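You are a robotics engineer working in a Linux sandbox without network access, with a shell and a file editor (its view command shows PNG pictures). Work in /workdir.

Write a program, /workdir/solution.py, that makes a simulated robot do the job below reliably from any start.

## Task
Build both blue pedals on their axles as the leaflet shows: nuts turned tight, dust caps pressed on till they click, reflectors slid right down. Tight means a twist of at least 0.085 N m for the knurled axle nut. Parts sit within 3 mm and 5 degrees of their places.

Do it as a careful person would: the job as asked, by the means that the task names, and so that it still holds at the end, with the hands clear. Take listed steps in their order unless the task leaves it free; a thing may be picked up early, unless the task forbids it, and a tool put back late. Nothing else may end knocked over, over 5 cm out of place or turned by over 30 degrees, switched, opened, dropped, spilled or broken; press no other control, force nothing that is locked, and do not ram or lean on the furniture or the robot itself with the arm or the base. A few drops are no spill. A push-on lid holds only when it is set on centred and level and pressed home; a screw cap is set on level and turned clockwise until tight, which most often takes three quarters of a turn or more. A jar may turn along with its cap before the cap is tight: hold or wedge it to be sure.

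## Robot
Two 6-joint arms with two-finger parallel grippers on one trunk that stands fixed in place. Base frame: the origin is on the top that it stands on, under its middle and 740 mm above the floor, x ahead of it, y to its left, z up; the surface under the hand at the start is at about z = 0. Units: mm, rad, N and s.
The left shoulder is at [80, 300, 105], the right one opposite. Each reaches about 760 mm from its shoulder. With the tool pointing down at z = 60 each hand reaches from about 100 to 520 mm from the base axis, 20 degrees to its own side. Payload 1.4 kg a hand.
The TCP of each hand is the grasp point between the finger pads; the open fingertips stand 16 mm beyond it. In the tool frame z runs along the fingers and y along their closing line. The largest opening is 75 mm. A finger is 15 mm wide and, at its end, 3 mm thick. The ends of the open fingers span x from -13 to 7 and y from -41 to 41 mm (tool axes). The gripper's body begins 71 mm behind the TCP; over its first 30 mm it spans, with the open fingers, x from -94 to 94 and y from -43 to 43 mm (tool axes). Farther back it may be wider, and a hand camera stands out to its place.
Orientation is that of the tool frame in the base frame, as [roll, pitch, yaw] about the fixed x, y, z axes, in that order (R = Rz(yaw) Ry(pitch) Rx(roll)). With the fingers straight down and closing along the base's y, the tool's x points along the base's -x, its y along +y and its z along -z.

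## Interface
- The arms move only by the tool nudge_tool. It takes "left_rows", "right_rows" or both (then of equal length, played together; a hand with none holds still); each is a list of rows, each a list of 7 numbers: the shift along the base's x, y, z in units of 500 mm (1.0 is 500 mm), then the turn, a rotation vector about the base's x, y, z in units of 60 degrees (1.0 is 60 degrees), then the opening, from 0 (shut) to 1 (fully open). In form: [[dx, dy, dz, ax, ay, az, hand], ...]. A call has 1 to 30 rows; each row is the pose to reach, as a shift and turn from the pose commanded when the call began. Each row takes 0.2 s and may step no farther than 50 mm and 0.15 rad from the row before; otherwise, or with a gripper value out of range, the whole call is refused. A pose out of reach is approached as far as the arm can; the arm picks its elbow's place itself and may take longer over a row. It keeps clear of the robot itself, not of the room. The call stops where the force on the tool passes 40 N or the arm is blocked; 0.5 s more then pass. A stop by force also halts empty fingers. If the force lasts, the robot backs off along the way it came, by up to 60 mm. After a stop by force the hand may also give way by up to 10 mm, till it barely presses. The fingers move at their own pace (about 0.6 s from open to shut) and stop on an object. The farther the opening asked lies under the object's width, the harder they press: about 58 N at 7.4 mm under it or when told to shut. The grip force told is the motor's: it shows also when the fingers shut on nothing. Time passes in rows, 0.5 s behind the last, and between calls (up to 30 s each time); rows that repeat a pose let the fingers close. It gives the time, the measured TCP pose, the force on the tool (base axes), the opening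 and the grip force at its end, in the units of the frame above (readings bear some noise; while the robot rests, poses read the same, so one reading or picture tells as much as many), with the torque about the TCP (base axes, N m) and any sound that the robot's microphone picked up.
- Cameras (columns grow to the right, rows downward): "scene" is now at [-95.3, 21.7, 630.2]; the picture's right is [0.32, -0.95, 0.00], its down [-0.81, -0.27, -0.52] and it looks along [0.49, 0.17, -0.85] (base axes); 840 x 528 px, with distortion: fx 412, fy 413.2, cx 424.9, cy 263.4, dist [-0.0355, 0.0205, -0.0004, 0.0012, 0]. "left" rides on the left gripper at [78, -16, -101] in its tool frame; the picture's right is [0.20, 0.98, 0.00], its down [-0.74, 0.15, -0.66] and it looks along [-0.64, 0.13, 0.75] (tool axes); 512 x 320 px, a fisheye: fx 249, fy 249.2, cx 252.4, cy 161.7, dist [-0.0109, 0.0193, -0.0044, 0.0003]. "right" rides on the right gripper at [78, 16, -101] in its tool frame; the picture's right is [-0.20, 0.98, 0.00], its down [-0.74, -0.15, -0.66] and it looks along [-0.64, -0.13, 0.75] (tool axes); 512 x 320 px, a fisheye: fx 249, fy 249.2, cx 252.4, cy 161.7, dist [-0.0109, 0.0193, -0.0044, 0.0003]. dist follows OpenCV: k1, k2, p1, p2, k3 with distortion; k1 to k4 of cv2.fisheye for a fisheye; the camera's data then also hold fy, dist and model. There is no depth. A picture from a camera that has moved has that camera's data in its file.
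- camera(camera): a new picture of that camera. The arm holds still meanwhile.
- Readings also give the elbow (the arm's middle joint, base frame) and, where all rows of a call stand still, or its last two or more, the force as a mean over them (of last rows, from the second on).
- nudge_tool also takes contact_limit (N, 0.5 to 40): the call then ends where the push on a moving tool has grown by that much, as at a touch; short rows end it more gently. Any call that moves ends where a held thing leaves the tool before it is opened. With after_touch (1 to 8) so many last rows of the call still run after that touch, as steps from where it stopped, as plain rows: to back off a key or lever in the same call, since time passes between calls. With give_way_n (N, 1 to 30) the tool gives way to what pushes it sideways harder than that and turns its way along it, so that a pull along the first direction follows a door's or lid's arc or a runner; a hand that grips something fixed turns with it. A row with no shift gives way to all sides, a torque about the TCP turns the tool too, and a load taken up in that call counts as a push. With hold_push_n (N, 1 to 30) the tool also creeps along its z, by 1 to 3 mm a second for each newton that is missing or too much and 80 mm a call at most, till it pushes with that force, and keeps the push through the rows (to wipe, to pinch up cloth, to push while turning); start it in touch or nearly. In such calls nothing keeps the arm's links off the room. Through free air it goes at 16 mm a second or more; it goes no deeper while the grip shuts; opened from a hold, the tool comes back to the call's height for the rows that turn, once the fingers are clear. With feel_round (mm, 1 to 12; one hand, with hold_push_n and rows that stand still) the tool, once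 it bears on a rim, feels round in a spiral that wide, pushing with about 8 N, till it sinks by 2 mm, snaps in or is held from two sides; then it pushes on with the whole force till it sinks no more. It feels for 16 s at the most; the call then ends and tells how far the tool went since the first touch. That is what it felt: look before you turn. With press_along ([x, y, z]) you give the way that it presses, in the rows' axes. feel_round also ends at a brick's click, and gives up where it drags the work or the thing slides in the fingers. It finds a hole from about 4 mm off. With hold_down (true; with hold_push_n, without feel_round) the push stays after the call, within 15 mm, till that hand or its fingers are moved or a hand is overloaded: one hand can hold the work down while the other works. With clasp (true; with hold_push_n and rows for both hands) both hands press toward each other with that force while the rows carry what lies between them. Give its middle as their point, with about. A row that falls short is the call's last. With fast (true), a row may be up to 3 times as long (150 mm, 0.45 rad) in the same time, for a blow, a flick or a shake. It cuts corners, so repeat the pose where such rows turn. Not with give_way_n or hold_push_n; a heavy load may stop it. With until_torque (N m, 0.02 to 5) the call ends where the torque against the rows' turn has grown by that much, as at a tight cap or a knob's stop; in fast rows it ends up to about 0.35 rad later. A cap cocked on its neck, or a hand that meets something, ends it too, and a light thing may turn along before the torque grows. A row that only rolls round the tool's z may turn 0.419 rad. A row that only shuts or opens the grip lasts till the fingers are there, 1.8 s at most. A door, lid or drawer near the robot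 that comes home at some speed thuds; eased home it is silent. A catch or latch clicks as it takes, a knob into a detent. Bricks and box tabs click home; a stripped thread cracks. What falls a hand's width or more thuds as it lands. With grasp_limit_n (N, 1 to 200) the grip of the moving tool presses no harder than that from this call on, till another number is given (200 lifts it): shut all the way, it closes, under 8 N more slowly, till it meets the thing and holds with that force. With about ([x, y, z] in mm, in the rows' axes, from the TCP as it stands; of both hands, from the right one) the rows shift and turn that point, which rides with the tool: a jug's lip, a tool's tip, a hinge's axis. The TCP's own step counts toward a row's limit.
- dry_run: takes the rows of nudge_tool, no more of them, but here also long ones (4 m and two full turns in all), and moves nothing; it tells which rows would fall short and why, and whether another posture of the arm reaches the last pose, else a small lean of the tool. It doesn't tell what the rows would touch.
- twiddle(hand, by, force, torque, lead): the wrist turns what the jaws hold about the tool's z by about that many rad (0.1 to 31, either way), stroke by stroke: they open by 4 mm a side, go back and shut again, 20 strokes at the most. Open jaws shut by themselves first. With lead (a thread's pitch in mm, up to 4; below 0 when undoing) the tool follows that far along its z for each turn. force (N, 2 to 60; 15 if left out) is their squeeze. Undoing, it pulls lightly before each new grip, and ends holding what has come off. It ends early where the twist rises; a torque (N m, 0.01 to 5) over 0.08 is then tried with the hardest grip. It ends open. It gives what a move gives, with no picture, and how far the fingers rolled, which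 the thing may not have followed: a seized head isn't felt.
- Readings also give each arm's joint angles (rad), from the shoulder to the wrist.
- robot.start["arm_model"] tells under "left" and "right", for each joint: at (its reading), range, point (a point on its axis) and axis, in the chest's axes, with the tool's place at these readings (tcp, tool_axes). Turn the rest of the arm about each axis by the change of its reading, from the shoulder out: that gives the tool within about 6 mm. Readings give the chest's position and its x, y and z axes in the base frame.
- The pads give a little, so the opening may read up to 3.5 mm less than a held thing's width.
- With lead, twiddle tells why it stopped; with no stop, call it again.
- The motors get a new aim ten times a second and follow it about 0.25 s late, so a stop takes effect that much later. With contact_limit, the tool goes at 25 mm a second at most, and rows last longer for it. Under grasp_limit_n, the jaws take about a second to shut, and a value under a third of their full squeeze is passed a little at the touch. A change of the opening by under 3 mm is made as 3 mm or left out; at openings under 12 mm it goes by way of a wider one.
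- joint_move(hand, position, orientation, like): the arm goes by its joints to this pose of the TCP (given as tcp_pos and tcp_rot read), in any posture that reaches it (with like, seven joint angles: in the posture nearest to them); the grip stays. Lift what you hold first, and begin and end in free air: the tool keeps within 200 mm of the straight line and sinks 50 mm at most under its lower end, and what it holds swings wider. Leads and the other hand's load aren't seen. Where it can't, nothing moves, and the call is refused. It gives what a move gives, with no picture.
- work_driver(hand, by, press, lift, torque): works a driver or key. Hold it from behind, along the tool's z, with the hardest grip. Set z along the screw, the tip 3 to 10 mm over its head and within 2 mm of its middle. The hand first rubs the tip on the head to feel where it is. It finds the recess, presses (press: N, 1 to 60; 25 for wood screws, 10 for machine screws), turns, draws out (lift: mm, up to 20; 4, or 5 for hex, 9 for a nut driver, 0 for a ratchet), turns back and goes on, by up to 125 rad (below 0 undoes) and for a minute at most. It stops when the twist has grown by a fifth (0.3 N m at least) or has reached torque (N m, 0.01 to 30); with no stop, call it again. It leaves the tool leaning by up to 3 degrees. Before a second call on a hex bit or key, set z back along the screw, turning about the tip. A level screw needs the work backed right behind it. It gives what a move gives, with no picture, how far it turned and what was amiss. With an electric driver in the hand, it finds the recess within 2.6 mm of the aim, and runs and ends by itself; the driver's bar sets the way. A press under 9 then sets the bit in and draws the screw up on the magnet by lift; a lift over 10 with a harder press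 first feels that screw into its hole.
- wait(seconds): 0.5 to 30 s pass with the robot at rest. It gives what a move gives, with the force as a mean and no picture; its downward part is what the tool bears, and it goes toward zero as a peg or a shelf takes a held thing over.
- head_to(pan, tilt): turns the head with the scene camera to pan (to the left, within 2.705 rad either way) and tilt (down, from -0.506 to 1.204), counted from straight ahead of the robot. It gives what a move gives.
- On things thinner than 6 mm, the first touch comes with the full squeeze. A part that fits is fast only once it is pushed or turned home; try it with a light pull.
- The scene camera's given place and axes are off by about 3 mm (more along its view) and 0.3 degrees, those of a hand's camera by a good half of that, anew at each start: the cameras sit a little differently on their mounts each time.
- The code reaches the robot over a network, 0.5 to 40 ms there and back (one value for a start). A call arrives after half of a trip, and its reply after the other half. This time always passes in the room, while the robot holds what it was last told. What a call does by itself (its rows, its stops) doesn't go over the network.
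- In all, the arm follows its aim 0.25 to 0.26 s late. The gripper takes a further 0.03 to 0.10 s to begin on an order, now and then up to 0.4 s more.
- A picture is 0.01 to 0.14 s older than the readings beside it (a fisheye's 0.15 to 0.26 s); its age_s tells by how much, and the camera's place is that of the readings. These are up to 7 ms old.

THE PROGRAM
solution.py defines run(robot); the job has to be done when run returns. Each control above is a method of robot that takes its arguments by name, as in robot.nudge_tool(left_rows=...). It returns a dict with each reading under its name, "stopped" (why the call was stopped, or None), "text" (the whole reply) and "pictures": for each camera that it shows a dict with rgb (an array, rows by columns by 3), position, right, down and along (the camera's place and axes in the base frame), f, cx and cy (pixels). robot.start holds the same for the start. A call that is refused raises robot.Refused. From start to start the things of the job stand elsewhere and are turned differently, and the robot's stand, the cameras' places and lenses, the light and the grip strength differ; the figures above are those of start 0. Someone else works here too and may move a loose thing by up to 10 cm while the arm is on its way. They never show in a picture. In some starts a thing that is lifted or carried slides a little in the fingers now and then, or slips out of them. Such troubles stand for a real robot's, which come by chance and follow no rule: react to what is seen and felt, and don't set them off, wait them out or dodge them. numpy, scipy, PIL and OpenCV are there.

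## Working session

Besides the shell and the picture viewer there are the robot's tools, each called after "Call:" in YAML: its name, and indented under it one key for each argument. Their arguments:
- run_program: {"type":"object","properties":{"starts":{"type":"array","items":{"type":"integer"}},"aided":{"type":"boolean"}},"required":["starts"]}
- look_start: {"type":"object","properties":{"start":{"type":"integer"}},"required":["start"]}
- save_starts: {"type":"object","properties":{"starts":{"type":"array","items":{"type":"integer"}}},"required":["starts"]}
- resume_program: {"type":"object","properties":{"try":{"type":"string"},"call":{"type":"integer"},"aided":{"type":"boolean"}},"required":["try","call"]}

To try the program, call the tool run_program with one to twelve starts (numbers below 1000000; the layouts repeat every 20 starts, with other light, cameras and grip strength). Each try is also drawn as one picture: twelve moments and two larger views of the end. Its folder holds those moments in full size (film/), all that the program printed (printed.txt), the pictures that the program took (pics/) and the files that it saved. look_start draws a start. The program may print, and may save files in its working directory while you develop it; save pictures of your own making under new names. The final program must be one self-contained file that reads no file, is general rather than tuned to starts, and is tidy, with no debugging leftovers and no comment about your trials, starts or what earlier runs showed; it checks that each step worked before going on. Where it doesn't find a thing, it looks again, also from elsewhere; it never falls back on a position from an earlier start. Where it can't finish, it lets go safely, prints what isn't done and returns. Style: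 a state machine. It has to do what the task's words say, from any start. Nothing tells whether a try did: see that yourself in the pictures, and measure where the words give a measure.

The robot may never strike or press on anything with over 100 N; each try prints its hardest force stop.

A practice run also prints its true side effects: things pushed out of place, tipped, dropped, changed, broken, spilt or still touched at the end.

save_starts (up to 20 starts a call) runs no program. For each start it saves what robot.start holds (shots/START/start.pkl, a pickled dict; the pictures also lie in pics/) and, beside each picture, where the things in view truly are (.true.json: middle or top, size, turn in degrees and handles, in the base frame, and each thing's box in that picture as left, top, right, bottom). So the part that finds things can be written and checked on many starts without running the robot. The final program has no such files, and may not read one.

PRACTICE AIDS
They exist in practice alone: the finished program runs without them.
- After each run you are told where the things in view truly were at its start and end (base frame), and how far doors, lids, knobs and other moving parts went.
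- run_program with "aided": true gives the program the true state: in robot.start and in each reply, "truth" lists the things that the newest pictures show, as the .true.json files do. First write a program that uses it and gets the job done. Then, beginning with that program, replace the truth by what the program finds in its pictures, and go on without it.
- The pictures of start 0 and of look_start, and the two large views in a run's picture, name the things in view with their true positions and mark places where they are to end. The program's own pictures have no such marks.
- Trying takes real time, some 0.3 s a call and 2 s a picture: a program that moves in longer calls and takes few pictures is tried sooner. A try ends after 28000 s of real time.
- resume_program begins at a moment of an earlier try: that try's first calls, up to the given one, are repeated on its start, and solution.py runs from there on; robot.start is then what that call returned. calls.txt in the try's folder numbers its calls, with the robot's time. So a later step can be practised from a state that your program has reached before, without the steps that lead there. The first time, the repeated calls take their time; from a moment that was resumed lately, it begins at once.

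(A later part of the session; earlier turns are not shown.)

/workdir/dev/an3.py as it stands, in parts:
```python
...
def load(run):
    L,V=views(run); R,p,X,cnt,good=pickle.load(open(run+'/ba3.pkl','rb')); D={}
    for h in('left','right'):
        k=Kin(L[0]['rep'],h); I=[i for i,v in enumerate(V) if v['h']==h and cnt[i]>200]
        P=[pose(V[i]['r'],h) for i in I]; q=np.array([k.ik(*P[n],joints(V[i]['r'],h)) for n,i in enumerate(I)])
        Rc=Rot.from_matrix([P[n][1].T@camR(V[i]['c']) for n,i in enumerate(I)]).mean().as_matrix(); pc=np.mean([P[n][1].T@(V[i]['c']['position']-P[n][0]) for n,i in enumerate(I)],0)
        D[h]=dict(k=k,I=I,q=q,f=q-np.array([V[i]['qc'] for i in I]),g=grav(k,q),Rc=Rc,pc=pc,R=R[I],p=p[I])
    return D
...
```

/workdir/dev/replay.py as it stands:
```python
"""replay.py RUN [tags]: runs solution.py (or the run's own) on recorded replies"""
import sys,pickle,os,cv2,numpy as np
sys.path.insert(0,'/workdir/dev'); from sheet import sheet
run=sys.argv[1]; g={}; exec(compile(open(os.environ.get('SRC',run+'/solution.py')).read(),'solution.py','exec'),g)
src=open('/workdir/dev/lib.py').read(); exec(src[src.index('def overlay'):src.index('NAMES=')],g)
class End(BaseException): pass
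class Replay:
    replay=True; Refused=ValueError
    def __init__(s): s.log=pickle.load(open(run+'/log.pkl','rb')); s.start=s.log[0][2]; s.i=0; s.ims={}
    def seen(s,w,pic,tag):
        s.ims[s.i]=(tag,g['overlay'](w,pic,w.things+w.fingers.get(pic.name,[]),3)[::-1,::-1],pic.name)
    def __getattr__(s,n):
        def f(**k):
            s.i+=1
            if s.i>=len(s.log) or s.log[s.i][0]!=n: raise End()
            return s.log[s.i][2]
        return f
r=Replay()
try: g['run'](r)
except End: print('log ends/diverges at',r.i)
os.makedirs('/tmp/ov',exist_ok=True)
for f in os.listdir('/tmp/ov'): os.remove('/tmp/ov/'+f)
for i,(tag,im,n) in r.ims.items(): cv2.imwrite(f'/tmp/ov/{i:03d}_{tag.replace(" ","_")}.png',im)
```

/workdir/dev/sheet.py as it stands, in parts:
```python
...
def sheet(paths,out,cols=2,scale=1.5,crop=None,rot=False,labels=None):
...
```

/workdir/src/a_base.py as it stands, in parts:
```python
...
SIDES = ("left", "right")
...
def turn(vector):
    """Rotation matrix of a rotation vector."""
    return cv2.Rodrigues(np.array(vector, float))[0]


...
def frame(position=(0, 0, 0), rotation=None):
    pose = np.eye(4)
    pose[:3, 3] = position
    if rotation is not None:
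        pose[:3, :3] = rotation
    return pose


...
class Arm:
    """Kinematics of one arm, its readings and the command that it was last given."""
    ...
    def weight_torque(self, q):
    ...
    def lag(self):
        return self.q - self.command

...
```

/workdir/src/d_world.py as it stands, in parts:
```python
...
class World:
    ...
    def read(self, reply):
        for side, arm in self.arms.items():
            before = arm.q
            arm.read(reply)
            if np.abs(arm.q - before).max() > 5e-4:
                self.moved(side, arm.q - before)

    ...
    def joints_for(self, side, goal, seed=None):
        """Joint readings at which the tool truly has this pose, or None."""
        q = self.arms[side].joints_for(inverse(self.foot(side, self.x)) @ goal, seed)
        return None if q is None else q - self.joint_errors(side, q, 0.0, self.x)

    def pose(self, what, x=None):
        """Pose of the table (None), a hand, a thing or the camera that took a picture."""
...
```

```bash
cd /workdir && head -70 runs/012_start0/printed.txt | cut -c1-200; export OMP_NUM_THREADS=1 OPENBLAS_NUM_THREADS=1; python3 dev/replay.py runs/012_start0 >/dev/null; ls /tmp/ov
cat > dev/ov.py <<'E'
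import sys,glob; sys.path.insert(0,'/workdir/dev'); from sheet import sheet
import cv2
ids=sys.argv[1].split(','); crop=eval(sys.argv[2]) if len(sys.argv)>2 else (520,400,1040,900)
sheet([glob.glob('/tmp/ov/%03d_*'%int(i))[0] for i in ids],'/workdir/v/a.png',int(sys.argv[3]) if len(sys.argv)>3 else 3,float(sys.argv[4]) if len(sys.argv)>4 else 1,crop=crop)
E
```

```text
  look cal #9 [-2.88  4.64  2.21] [-7.42 42.77  6.39] jig 0.72/61 cap 0.93/5 cap 0.76/11 nut 0.91/10 nut 0.83/10 fin 0.97/8 fin 0.97/8
  look cal #11 [-1.67 -1.07 -1.82] [ 1.82  4.38 -0.55] bod 0.88/15 jig 0.69/40 rac 0.86/8 red 0.90/8 ref 0.74/17 ref 0.70/16 ref 0.49/16 ref 0.71/14 cap 0.93/8 nut 0.76/10 fin 0.79/8 fin 0.92/8
  look cal #13 [ 1.01  1.65 -0.89] [ 6.89 -0.98  0.31] bod 0.80/54 bod 0.75/30 jig 0.74/47 rac 0.84/18 red 0.86/13 red 0.97/13 gre 0.85/10 gre 0.96/10 ref 0.85/12 ref 0.82/12 ref 0.83/12 ref 0.75/14 c
  look hover #15 [ 1.74 -0.93 -0.57] [ 0.52 -0.84 -0.91] bod 0.69/41 bod 0.52/5 jig 0.68/29 rac 0.75/15 red 0.68/12 red 0.79/13 gre 0.33/10 gre 0.69/10 ref 0.54/10 ref 0.38/10 ref 0.45/10 ref 0.89/4 c
 settle [ 0.02  0.36 -1.23]
  look near #21 [-0.21  0.28 -0.22] [-0.58  0.52  0.99] bod 0.69/40 bod 0.60/10 jig 0.65/21 rac 0.73/12 red 0.59/13 red 0.86/13 gre 0.36/10 gre 0.66/10 ref 0.49/5 ref 0.37/5 ref 0.43/5 cap 0.79/7 nut 
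  look around #23 [-0.4  -0.12 -0.18] [ 0.39  0.49 -2.46] bod 0.69/39 bod 0.63/10 jig 0.70/13 rac 0.70/10 red 0.52/10 red 0.61/13 gre 0.37/8 gre 0.68/10 ref 0.55/5 ref 0.14/5 nut 0.59/10 fin 0.36/8 fi
 at [-0.38 -0.66  0.24] [ 0.85  3.77 -1.59]
 width 20.5 57.8 moved [0.45 0.46 0.04]
 in hand [ 3.57  0.16 15.94] tilt [-19.37  -0.19]
  look shut #25 [-0.31 -0.32 -0.07] [-0.65 -0.25 -2.1 ] bod 0.69/39 bod 0.69/10 jig 0.61/16 rac 0.74/11 red 0.47/10 red 0.55/13 gre 0.39/8 gre 0.64/10 ref 0.44/5 ref 0.19/5 ref 0.53/6 nut 0.55/10 fin 
 in hand [ 3.39  0.02 15.98] tilt [-19.65   0.06]
  look lifted #27 [-0.26  0.02 -0.07] [-0.67  1.12  0.14] bod 0.71/41 bod 0.62/8 jig 0.67/25 rac 0.78/15 red 0.57/13 red 0.23/13 gre 0.38/10 gre 0.68/10 ref 0.39/10 ref 0.38/10 ref 0.44/12 ref 0.58/8 
 in hand [ 3.4   0.01 15.98] tilt [-19.64   0.06] 20.5
  look above #29 [-0.21 -0.64  0.14] [ 0.72 -0.9   0.18] jig 0.70/53 red 0.17/13 cap 0.92/7 nut 0.90/10 nut 0.77/10 fin 0.61/7 fin 0.93/6
[  0.65  -0.04 146.1 ] tilt [-0.28 -0.1 ] [ 3.4   0.02 15.98] tilt [-19.65   0.06]
  look play0 0.9 #32 [-0.27  0.34  0.02] [0.52 1.26 1.19] jig 0.71/52 red 0.20/13 cap 0.94/7 nut 0.88/10 nut 0.82/10 fin 0.58/7 fin 0.95/6
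   dq [ 0.09  0.39 -0.39  0.24  0.17  1.27] lag [-7.43  3.24  4.18 -0.36  0.87  2.56] [  1.49   1.68 146.25] tilt [-0.29 -0.18]
  look play0 0 #34 [0.41 0.66 0.11] [-0.29  0.34  3.93] jig 0.71/52 red 0.18/13 cap 0.94/7 nut 0.88/10 nut 0.78/10 fin 0.59/7 fin 0.96/6
   dq [-0.38  0.12  0.11 -0.05  0.1  -0.17] lag [-0.55  2.97  4.68 -0.65  0.8   1.13] [  1.49   1.67 146.31] tilt [-0.29 -0.19]
  look play0 -0.7 #36 [-0.26 -0.61 -0.09] [ 0.18  0.19 -2.  ] jig 0.71/52 red 0.18/13 cap 0.94/7 nut 0.86/10 nut 0.85/10 fin 0.60/7 fin 0.96/6
   dq [-3.7   0.34 -0.7   0.87 -0.08  0.14] lag [1.85 3.19 3.87 0.27 0.62 1.43] [  1.53   1.7  146.35] tilt [-0.26 -0.19]
  look play4 0.9 #39 [0.15 0.15 0.08] [ 1.79 -0.92  0.04] jig 0.71/52 red 0.18/13 cap 0.95/7 nut 0.88/10 nut 0.84/10 fin 0.60/7 fin 0.96/6
   dq [-0.23  0.18  0.06 -0.12  0.06 -0.1 ] lag [ -0.4    3.03   4.62  -0.72 -13.9    1.19] [  1.56   1.71 146.35] tilt [-0.24 -0.18]
  look play4 0 #41 [-0.05  0.38  0.03] [-0.97  1.35  1.83] jig 0.72/52 red 0.19/13 cap 0.94/7 nut 0.88/10 nut 0.80/10 fin 0.59/7 fin 0.96/6
   dq [ 1.21 -0.14  0.65 -1.34 -1.15 -0.33] lag [ 1.04  2.71  5.22 -1.94 -0.45  0.97] [  1.52   1.72 146.36] tilt [-0.27 -0.21]
  look play4 -0.7 #43 [ 0.03 -0.19  0.07] [-0.64  0.09 -1.22] jig 0.71/52 red 0.18/13 cap 0.95/7 nut 0.88/10 nut 0.82/10 fin 0.60/7 fin 0.96/6
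   dq [ 1.2  -0.19  0.76 -0.96 -2.59  0.87] lag [ 1.03  2.66  5.32 -1.57  9.52  2.16] [  1.52   1.7  146.4 ] tilt [-0.27 -0.22]
  look play2 0.9 #46 [0.05 0.1  0.11] [ 0.35 -0.39  1.74] jig 0.70/54 red 0.24/13 cap 0.97/7 nut 0.88/10 nut 0.79/10 fin 0.68/7 fin 0.95/6
   dq [ 0.   -0.26  1.19 -0.7   0.    0.  ] lag [ -0.16   2.58 -12.63  -1.3    0.7    1.29] [ -0.39   2.73 143.53] tilt [ 0.23 -0.46]
  look play2 0 #48 [ 0.28  0.48 -0.01] [-0.12 -0.34  1.16] jig 0.71/54 red 0.20/13 cap 0.93/7 nut 0.87/10 nut 0.76/10 fin 0.68/7 fin 0.96/6
   dq [ 1.29  0.39 -0.74  0.82  0.39  0.92] lag [1.12 3.24 3.83 0.22 1.09 2.21] [ -0.42   2.68 143.64] tilt [ 0.24 -0.48]
  look play2 -0.7 #50 [-0.34 -0.25  0.01] [ 0.24  0.61 -0.51] jig 0.71/54 red 0.20/13 cap 0.94/7 nut 0.91/10 nut 0.79/10 fin 0.69/7 fin 0.96/6
   dq [ 0.22 -0.01 -0.14 -0.63 -0.05  0.11] lag [ 0.06  2.84 18.73 -1.23  0.65  1.4 ] [ -0.41   2.75 143.57] tilt [ 0.23 -0.45]
 settle [ 0.12  0.57 -0.1 ]
  look over #56 [-0.26 -0.1  -0.22] [0.02 1.24 0.34] jig 0.71/52 red 0.21/13 cap 0.96/7 nut 0.90/10 nut 0.82/10 fin 0.70/7 fin 0.94/6
[ -0.16   0.51 131.68] tilt [ 0.01 -0.41] [ 3.43  0.02 15.98] tilt [-19.65   0.06]
 settle [ 0.01  0.06 -0.45]
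  look over #60 [-0.02  0.16 -0.19] [ 1.41  0.04 -0.07] jig 0.70/52 red 0.19/13 cap 0.94/7 nut 0.88/10 nut 0.84/10 fin 0.70/7 fin 0.93/6
[ -0.04   0.27 131.36] tilt [ 0.2  -0.26] [ 3.43  0.02 15.98] tilt [-19.66   0.06]
126 [  0.4    0.56 125.71] tilt [ 0.15 -0.34] lag [  5.88  34.03 -23.41  31.05  17.29  14.3 ] [4.9, -5.0, 2.1]
120 [ -0.27  -0.12 119.24] tilt [ 0.01 -0.14] lag [ -5.09  29.19 -15.34  23.96   2.77   2.8 ] [4.2, -2.2, 3.2]
  look z120 #63 [-0.12  0.2  -0.08] [0.31 0.75 0.62] jig 0.71/52 red 0.28/11 cap 0.95/7 nut 0.92/10 nut 0.71/10 fin 0.71/7 fin 0.89/6
[ -0.41   0.09 119.15] tilt [ 0.05 -0.16] [ 3.43  0.02 15.98] tilt [-19.66   0.06]
112 [  0.14   0.35 110.22] tilt [-0.06 -0.18] lag [  6.2    6.37 -10.95  19.14   2.24   1.02] [2.9, -1.4, 1.7]
108 [  0.    -0.32 106.91] tilt [-0.11 -0.26] lag [  3.42   6.9  -14.42  21.6   18.05   1.12] [3.3, -0.7, 2.2]
  look z108 #66 [ 0.17 -0.05  0.28] [-1.86 -0.12  1.34] jig 0.75/53 red 0.39/10 cap 0.94/7 nut 0.85/10 nut 0.71/10 fin 0.68/7 fin 0.95/6
[  0.18  -0.4  107.19] tilt [-0.13 -0.15] [ 3.43  0.02 15.98] tilt [-19.65   0.06]
105 [  0.23  -0.63 106.62] tilt [-0.07 -0.  ] lag [ -0.1    6.69 -24.68  30.43   1.66   1.1 ] [1.2, -1.1, 4.9]
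102 [  0.28   0.13 102.02] tilt [-0.01 -0.01] lag [ -1.89   6.46 -18.36  25.3    0.69   1.35] [2.0, -1.9, 2.3]
98 [ 0.52  0.86 97.46] tilt [ 0.01 -0.02] lag [ -2.35   6.71 -16.04  23.42   0.82   1.14] [3.3, -2.6, 0.9]
  look z98 #70 [-0.64 -0.68 -0.13] [ 1.01  0.53 -3.26] jig 0.68/58 red 0.27/9 cap 0.92/7 nut 0.84/10 nut 0.71/10 fin 0.71/7 fin 0.94/6
[-0.15  0.18 97.33] tilt [ 0.04 -0.07] [ 3.43  0.02 15.98] tilt [-19.65   0.06]
90 [-0.3  -0.13 90.65] tilt [-0.07 -0.  ] lag [ -0.09   5.5  -17.5   26.08   0.76   1.25] [2.7, -2.0, 2.0]
75 [-0.21 -0.33 75.78] tilt [-0.38  0.07] lag [  1.09 -22.19 -11.91  19.76   2.62   2.81] [-0.6, 0.2, 2.7]
  look z75 #73 [ 0.1   0.25 -0.  ] [ 0.61 -0.24  0.17] jig 0.68/58 red 0.16/8 cap 0.95/7 nut 0.93/10 nut 0.49/10 fin 0.71/7 fin 0.94/6
[-0.12 -0.06 75.78] tilt [-0.39  0.04] [ 3.43  0.02 15.98] tilt [-19.65   0.06]
time: 112.8
left_tcp_pos: [383.5, 125.6, 96.2]
left_tcp_rot: [3.121, 0.405, 2.653]
left_force: [0.5, -0.5, 1.2]
left_mean force: [0.72, -0.64, 0.35]
left_ft_torque: [-0.02, 0.03, 0.0]
left_width: 36.2
left_gripper_force: 0.0
left_joint angles: [0.504, 0.164, 0.0, 1.77, 0.803, 1.599, 0.014]
left_elbow: [114.9, 269.1, 364.9]
right_tcp_pos: [310.1, -392.8, 216.3]
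right_tcp_rot: [-3.133, 0.312, 2.798]
right_force: [2.2, 0.7, 1.9]
009_cal.png
011_cal.png
013_cal.png
015_hover.png
021_near.png
023_around.png
025_shut.png
027_lifted.png
029_above.png
032_play0_0.9.png
034_play0_0.png
036_play0_-0.7.png
039_play4_0.9.png
041_play4_0.png
043_play4_-0.7.png
046_play2_0.9.png
048_play2_0.png
050_play2_-0.7.png
056_over.png
060_over.png
063_z120.png
066_z108.png
070_z98.png
073_z75.png
075_open.png
077_clear.png
```

```bash
cd /workdir && python3 dev/ov.py 21,23,25,27,29,60,63,70,77 "(560,380,1080,800)" 3 1.2
```

```text
(no output)
```

View /workdir/v/a.png

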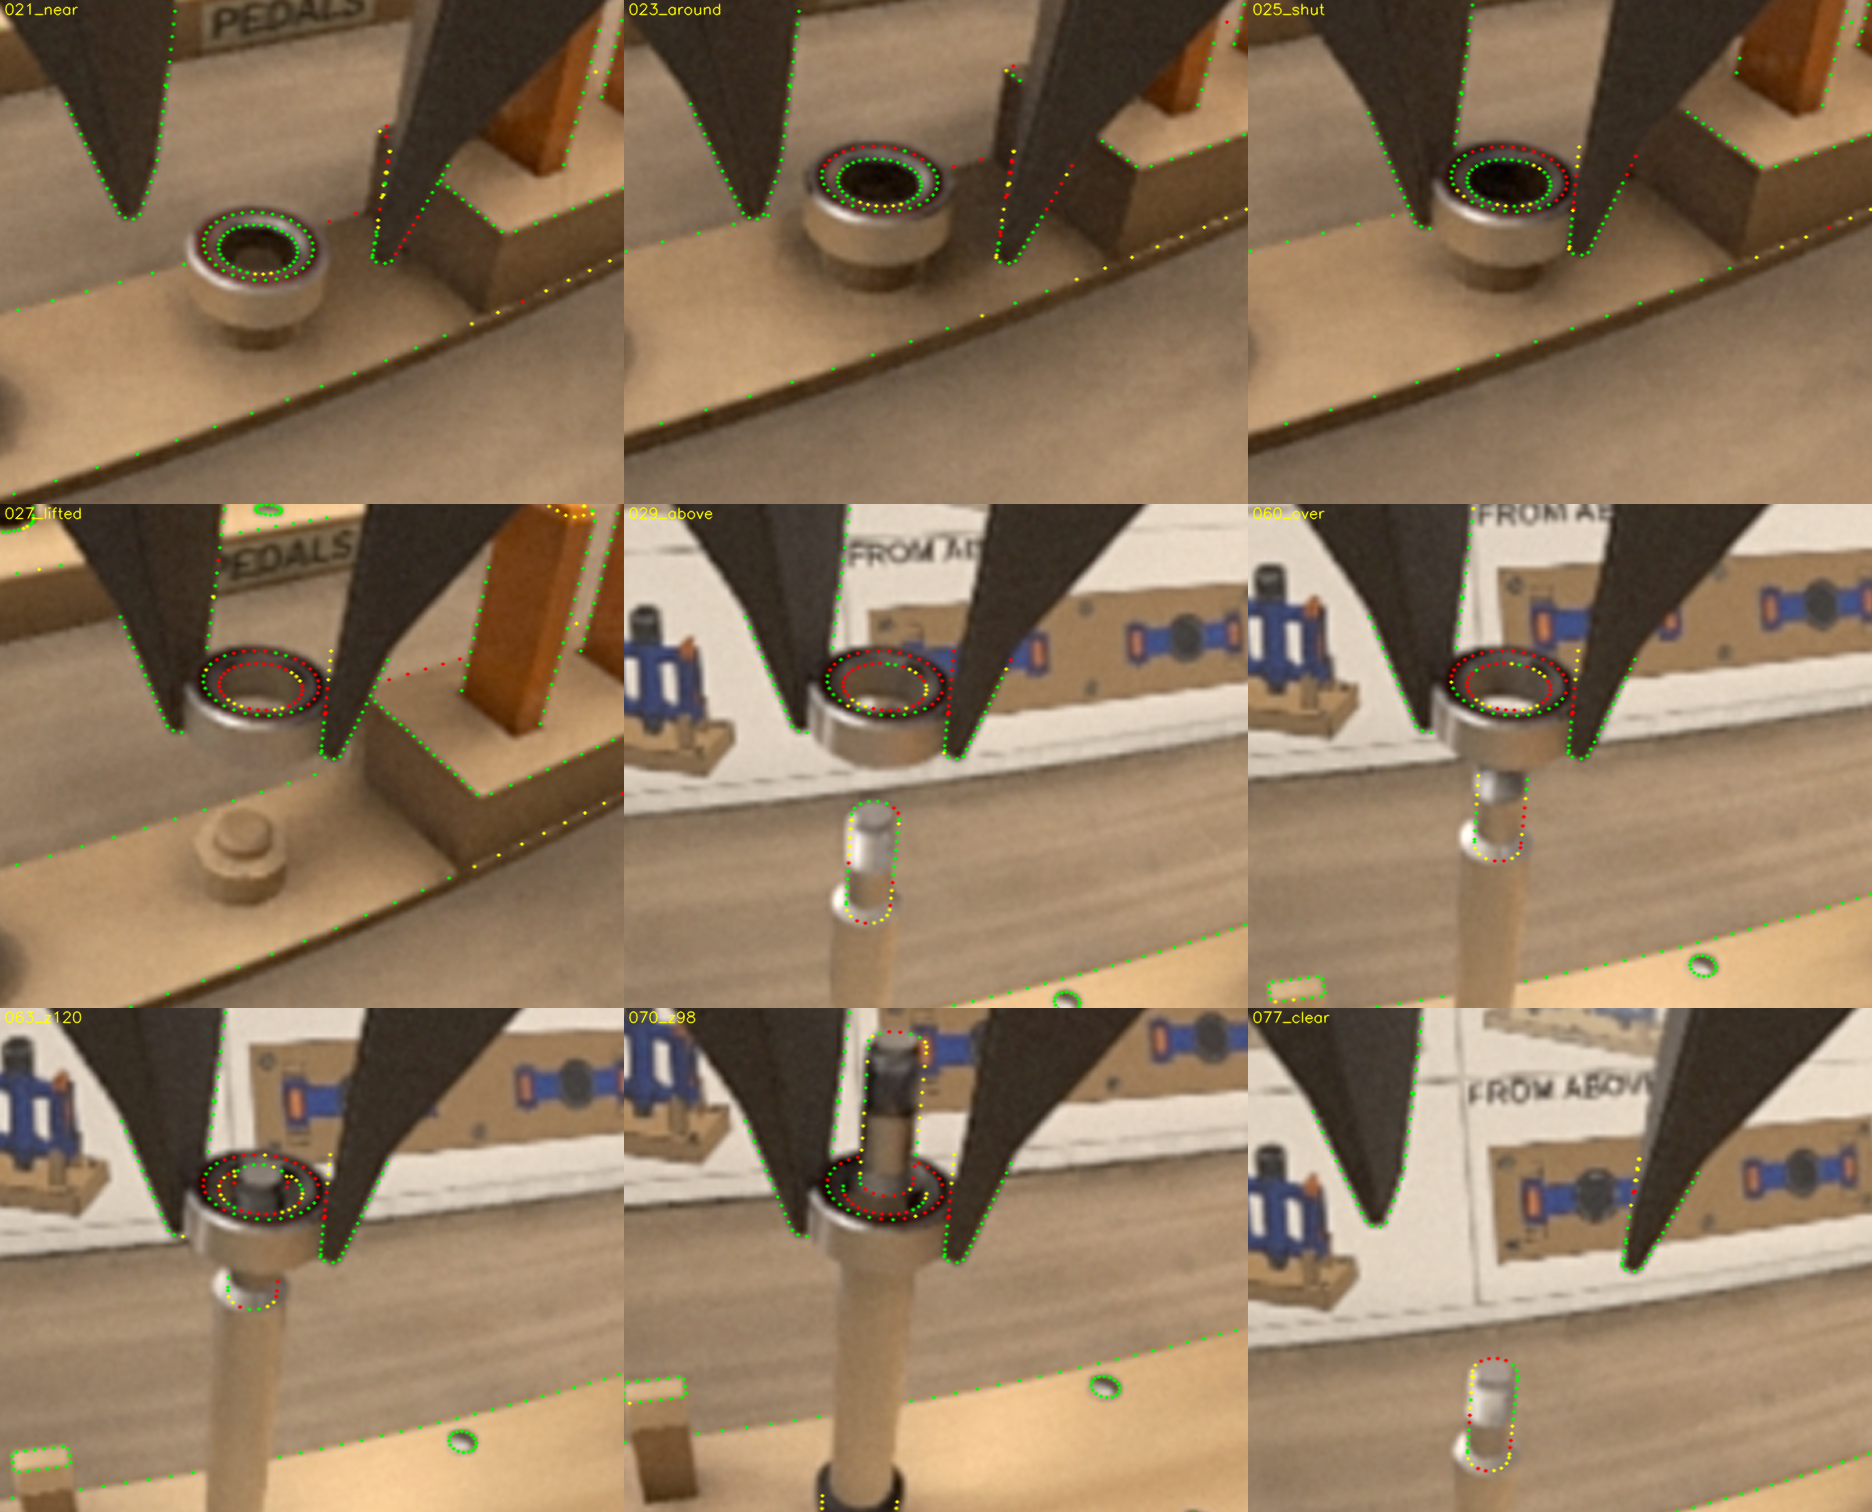

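```bash
cd /workdir && cat > dev/lags.py <<'E'
from lib import *
L=pickle.load(open(sys.argv[1]+'/log.pkl','rb')); h=sys.argv[2]; a=Arm(L[0][2],h); lo,hi=eval(sys.argv[3]) if len(sys.argv)>3 else (0,999)
np.set_printoptions(precision=1,formatter={'float':lambda v:'%6.1f'%v})
for i,(n,k,r) in enumerate(L):
    if n=='joint_move' and k['hand']==h: a.command=a.joints_for(frame(k['position'],Rotation.from_euler('xyz',k['orientation']).as_matrix()),a.q)
    elif n=='nudge_tool' and h+'_rows' in k:
        m=np.array(k[h+'_rows'][-1]); T=a.pose(a.command); a.command=a.joints_for(frame(T[:3,3]+m[:3]*500,turn(m[3:6]*np.pi/3)@T[:3,:3]),a.command)
    else: continue
    q=a.q.copy(); a.read(r)
    if lo<=i<=hi: print('%3d %2d'%(i,len(k.get(h+'_rows',[]))),'dq',np.clip((a.q-q)*1e3,-999,999),'lag',a.lag*1e3,'F',np.array(r[h+'_force']),r['stopped'] or '')
E
python3 dev/lags.py runs/012_start0 left | cut -c1-170
```

```text
  1  0 dq [  -2.8 -221.6   60.3  -34.6    3.6   -0.8] lag [  10.4    1.2  -22.0   30.7  -14.0   16.9] F [   2.8   -0.8    4.6] 
  2  7 dq [-358.9 -284.7  128.4   43.5   19.3  -22.1] lag [   8.6   19.8  -14.5  -21.4  -11.7    9.9] F [   3.6   -0.4    3.6] 
  8 15 dq [ 718.7  114.7  -92.7   33.9  -28.1  380.3] lag [  -9.1  -15.7   17.1  -18.6   11.0  -13.4] F [  -4.0    2.9   -3.9] 
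 10 18 dq [ 491.9  167.4 -144.9  -31.2   49.2 -911.4] lag [  -7.1  -19.1   19.5   21.6  -10.2   16.4] F [  -2.7    4.8   -3.9] 
 12 21 dq [   2.2 -112.4  112.4   61.9  -49.1  999.0] lag [  -9.1   24.7  -15.0  -22.4   13.8  -16.4] F [   3.5   -2.7    2.7] 
 14 23 dq [-101.2 -290.0  844.6 -743.6   48.9 -574.6] lag [  10.3  -16.2  -16.2   22.2  -16.5   12.9] F [  -0.7   -0.4    2.3] 
 16  5 dq [   1.8   12.2   60.7  -71.9   -2.4    6.8] lag [   1.8  -14.4  -15.4   19.9   -2.4  -13.3] F [  -1.0    0.3    2.1] 
 17  8 dq [   1.6    3.2    8.9  -12.2    9.2    5.0] lag [  -7.6  -16.8  -16.4   21.7  -15.6  -10.6] F [   1.0    1.4    1.5] 
 18  8 dq [  -0.5   -0.5   -0.7    3.6    2.1    0.5] lag [  -8.0  -15.8  -17.0   24.8  -13.2   -8.9] F [  -0.8    0.9    2.6] 
 19  8 dq [  -1.7    1.3    4.9   -5.1   -4.0   -4.1] lag [  -9.7  -13.1  -12.2   20.1  -16.4  -11.7] F [   1.7    1.6    1.2] 
 20  8 dq [   2.0   -1.9   -5.4    3.4    1.9   -1.0] lag [  -8.2  -13.5  -16.4   22.7  -14.6  -12.4] F [   1.6    1.4    2.4] 
 22  8 dq [  -4.9   20.0   37.9  -60.2   -9.0   -0.3] lag [   5.5  -13.0  -20.5   26.4   12.5    0.9] F [  -0.4   -1.0    3.0] 
 24  7 dq [  -0.4   -0.3   -1.2    1.3    0.5   -1.4] lag [  -0.6    2.5    3.4    0.8    1.2   -0.1] F [  -0.9   -0.3   -0.7] 
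 26 11 dq [   0.4  -37.1  -77.6  113.0    1.3   -0.6] lag [   0.2   19.7   24.6  -22.3    2.0    0.7] F [  -0.5    0.3   -4.3] 
 28 20 dq [-260.3  372.8 -792.7  417.1    5.3  -24.7] lag [   5.6  -17.1   22.7  -23.5  -12.4    8.6] F [  -4.2    1.6   -3.5] 
 30  7 dq [   1.4   -1.3    0.0   -1.4   -1.8    0.4] lag [  -7.0    1.5    4.6   -2.0   -1.1    1.7] F [   0.3    0.7    0.0] 
 31  4 dq [   0.1    0.4   -0.4    0.2    0.2    1.3] lag [  -7.4    3.3    4.2   -0.4    0.9    2.6] F [  -0.7    1.0   -0.6] 
 33  4 dq [  -0.5   -0.3    0.5   -0.3   -0.1   -1.4] lag [  -0.5    3.0    4.7   -0.6    0.8    1.1] F [  -0.4    1.0   -1.5] 
 35  4 dq [  -3.3    0.2   -0.8    0.9   -0.2    0.3] lag [   1.8    3.2    3.9    0.3    0.6    1.4] F [   0.1   -0.4   -1.0] 
 37  7 dq [   0.6   -0.1    0.1    0.1    1.5    0.2] lag [   0.4    2.8    4.7   -0.5  -14.1    1.5] F [  -0.3    0.6   -1.0] 
 38  4 dq [  -0.2    0.2    0.1   -0.1    0.1   -0.1] lag [  -0.4    3.0    4.6   -0.7  -13.9    1.2] F [  -0.7    0.1   -0.6] 
 40  4 dq [   1.4   -0.3    0.6   -1.2   -1.2   -0.2] lag [   1.0    2.7    5.2   -1.9   -0.4    1.0] F [   0.8    0.5   -0.6] 
 42  4 dq [  -0.0   -0.1    0.1    0.4   -1.4    1.2] lag [   1.0    2.7    5.3   -1.6    9.5    2.2] F [  -1.6   -0.5   -1.3] 
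 44  7 dq [   0.4    0.1    9.4    0.4    1.0   -1.0] lag [   0.2    3.0   -6.5   -0.2    1.7    0.3] F [   3.7   -0.9    2.6] 
 45  4 dq [   0.0   -0.3    1.2   -0.7    0.0    0.0] lag [  -0.2    2.6  -12.7   -1.3    0.7    1.3] F [   2.1   -1.2    2.4] 
 47  4 dq [   1.3    0.7   -1.9    1.5    0.4    0.9] lag [   1.1    3.2    3.8    0.2    1.1    2.2] F [   0.5    1.2   -0.2] 
 49  4 dq [  -1.1   -0.4    0.6   -1.4   -0.4   -0.8] lag [   0.1    2.9   18.7   -1.2    0.6    1.4] F [  -1.2    0.1   -2.0] 
 51  8 dq [   6.8   -1.9   53.8  -52.2   -0.8   -1.4] lag [  -8.7   29.3  -18.5   26.9  -15.8  -16.5] F [   5.0   -1.9    2.5] 
 52  8 dq [  -0.0   -1.7    6.4   -5.4    3.0    6.8] lag [  -8.6   29.0  -12.5   21.9  -13.1  -11.1] F [   5.7   -2.7    2.1] 
 53  8 dq [  -0.2   -2.5   -1.7    1.5   -1.9   -0.1] lag [  -8.8   27.7  -13.1   22.6  -14.5  -10.8] F [   5.3   -1.1    2.6] 
 54  8 dq [  -2.5   -0.0    0.2   -2.7   -7.8   -7.0] lag [ -11.3   28.1  -12.3   19.6  -22.3  -17.4] F [   6.3   -2.3    1.9] 
 55  8 dq [   4.4   -0.2   -5.1    6.6   13.3    5.4] lag [  -7.5   28.4  -16.7   25.1  -10.6  -13.5] F [   4.4   -1.0    2.4] 
 57  8 dq [  -0.4    0.7   -1.6   -1.8   -3.2    2.7] lag [  -7.0   29.7  -18.4   24.2  -12.8  -10.0] F [   5.5   -2.2    2.5] 
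 58  8 dq [  -4.8    4.2    0.2    7.4   -7.5   -7.6] lag [ -11.4   34.6  -19.0   31.9  -19.8  -16.9] F [   4.7   -0.8    1.9] 
 59  8 dq [   3.6   -2.5   -1.0   -4.0    7.3    7.9] lag [  -8.5   33.5  -20.8   29.1  -13.9  -10.2] F [   5.4   -1.5    2.2] 
 61  6 dq [  -6.0   -1.2   24.0  -22.7   -7.1   -5.3] lag [   5.9   34.1  -23.4   31.1   17.3   14.3] F [   4.9   -5.0    2.1] 
 62  7 dq [   6.1   -6.4   33.7  -31.0    1.9    1.7] lag [  -5.1   29.2  -15.4   24.0    2.8    2.8] F [   4.2   -2.2    3.2] 
 64  7 dq [  -5.1   -0.1   37.2  -37.1    1.4   -0.1] lag [   6.2    6.4  -11.0   19.2    2.2    1.0] F [   2.9   -1.4    1.7] 
 65  5 dq [   3.9    0.4   12.7  -13.2   -2.0    0.0] lag [   3.4    6.9  -14.5   21.6   18.1    1.1] F [   3.3   -0.7    2.2] 
 67  5 dq [   0.4    0.2    2.2   -2.7    0.8    0.0] lag [  -0.1    6.7  -24.7   30.4    1.7    1.1] F [   1.2   -1.1    4.9] 
 68  6 dq [  -1.4   -0.0   18.1  -16.9   -0.2    0.3] lag [  -1.9    6.5  -18.4   25.3    0.7    1.3] F [   2.0   -1.9    2.3] 
 69  6 dq [  -1.9    0.2   17.7  -17.6   -0.0    0.1] lag [  -2.4    6.7  -16.1   23.4    0.8    1.1] F [   3.3   -2.6    0.9] 
 71  7 dq [   0.4   -1.0   28.2  -29.4   -0.1    0.2] lag [  -0.1    5.5  -17.5   26.1    0.8    1.2] F [   2.7   -2.0    2.0] 
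 72 10 dq [   1.6    2.8   59.2  -65.0    1.8    1.7] lag [   1.1  -22.2  -11.9   19.8    2.6    2.8] F [  -0.6    0.2    2.7] 
 74  4 dq [  -1.2   -1.6   -1.5    1.8   -0.5   -1.6] lag [  -1.7    4.9    2.2    2.8    0.4   -0.5] F [   0.5   -0.5    1.2] 
 76 14 dq [  -4.3    7.7 -334.0  320.7   -1.3   -7.0] lag [   6.8  -22.1   23.7  -24.4   -0.4   10.4] F [  -5.2    1.9   -3.9] 
```

```bash
cd /workdir && cat > /tmp/t.py <<'E'
import sys; sys.path.insert(0,'/workdir/dev')
from lib import *
D=[]
for run in sorted(glob.glob('runs/00[689]_start*')):
    if not os.path.exists(run+'/log.pkl'): continue
    L=pickle.load(open(run+'/log.pkl','rb'))
    if not isinstance(L[1],dict) or 'c' not in L[1]: continue
    A={h:Arm(L[0]['rep'],h) for h in SIDES}
    for p,e in zip(L[1:],L[2:]):
        if e['tag']=='play':
            h=e['h']; dq=e['q'][h]-p['q'][h]; D.append((int(run.split('start')[1])*2+(h=='left'),dq,e['q'][h]-e['c'][h],A[h].weight_torque(e['q'][h])))
ids=np.array([d[0] for d in D]); dq,lag,tau=[np.array([d[k] for d in D]) for k in(1,2,3)]
for j in range(6):
    for s in(-1,1):
        m=s*dq[:,j]>.03; A=np.c_[np.ones(m.sum()),tau[m,j]]; c=np.linalg.lstsq(A,-lag[m,j]*1e3,rcond=None)[0]; r=-lag[m,j]*1e3-A@c
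        print(j,s,m.sum(),'lead',c,'sd',r.std().round(1),'tau',tau[m,j].min().round(1),tau[m,j].max().round(1),'per-arm sd',np.std([r[ids[m]==i].mean() for i in set(ids[m])]).round(1))
E
python3 /tmp/t.py
```

```text
0 -1 120 lead [-4.78  0.  ] sd 4.1 tau 0.0 0.0 per-arm sd 2.4
0 1 80 lead [4.65 0.  ] sd 3.5 tau 0.0 0.0 per-arm sd 2.4
1 -1 160 lead [-4.08 -3.14] sd 4.9 tau 4.7 6.2 per-arm sd 2.1
1 1 120 lead [9.14 1.36] sd 4.0 tau 5.3 7.0 per-arm sd 1.9
2 -1 85 lead [-169.88   28.74] sd 6.2 tau 5.1 5.4 per-arm sd 4.4
2 1 158 lead [-42.76  11.56] sd 5.2 tau 5.1 5.2 per-arm sd 3.2
3 -1 40 lead [-332.06  583.48] sd 4.7 tau 0.5 0.5 per-arm sd 4.7
3 1 86 lead [ 9.99 25.45] sd 4.4 tau 0.3 0.5 per-arm sd 3.2
numpy/_core/_methods.py:222: RuntimeWarning: Degrees of freedom <= 0 for slice
  ret = _var(a, axis=axis, dtype=dtype, out=out, ddof=ddof,
numpy/_core/_methods.py:180: RuntimeWarning: invalid value encountered in divide
  arrmean = um.true_divide(arrmean, div, out=arrmean,
numpy/_core/_methods.py:214: RuntimeWarning: invalid value encountered in scalar divide
  ret = ret.dtype.type(ret / rcount)
Traceback (most recent call last):
  File "/tmp/t.py", line 16, in <module>
    print(j,s,m.sum(),'lead',c,'sd',r.std().round(1),'tau',tau[m,j].min().round(1),tau[m,j].max().round(1),'per-arm sd',np.std([r[ids[m]==i].mean() for i in set(ids[m])]).round(1))
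                                                           ~~~~~~~~~~~~^^
ValueError: zero-size array to reduction operation minimum which has no identity
```

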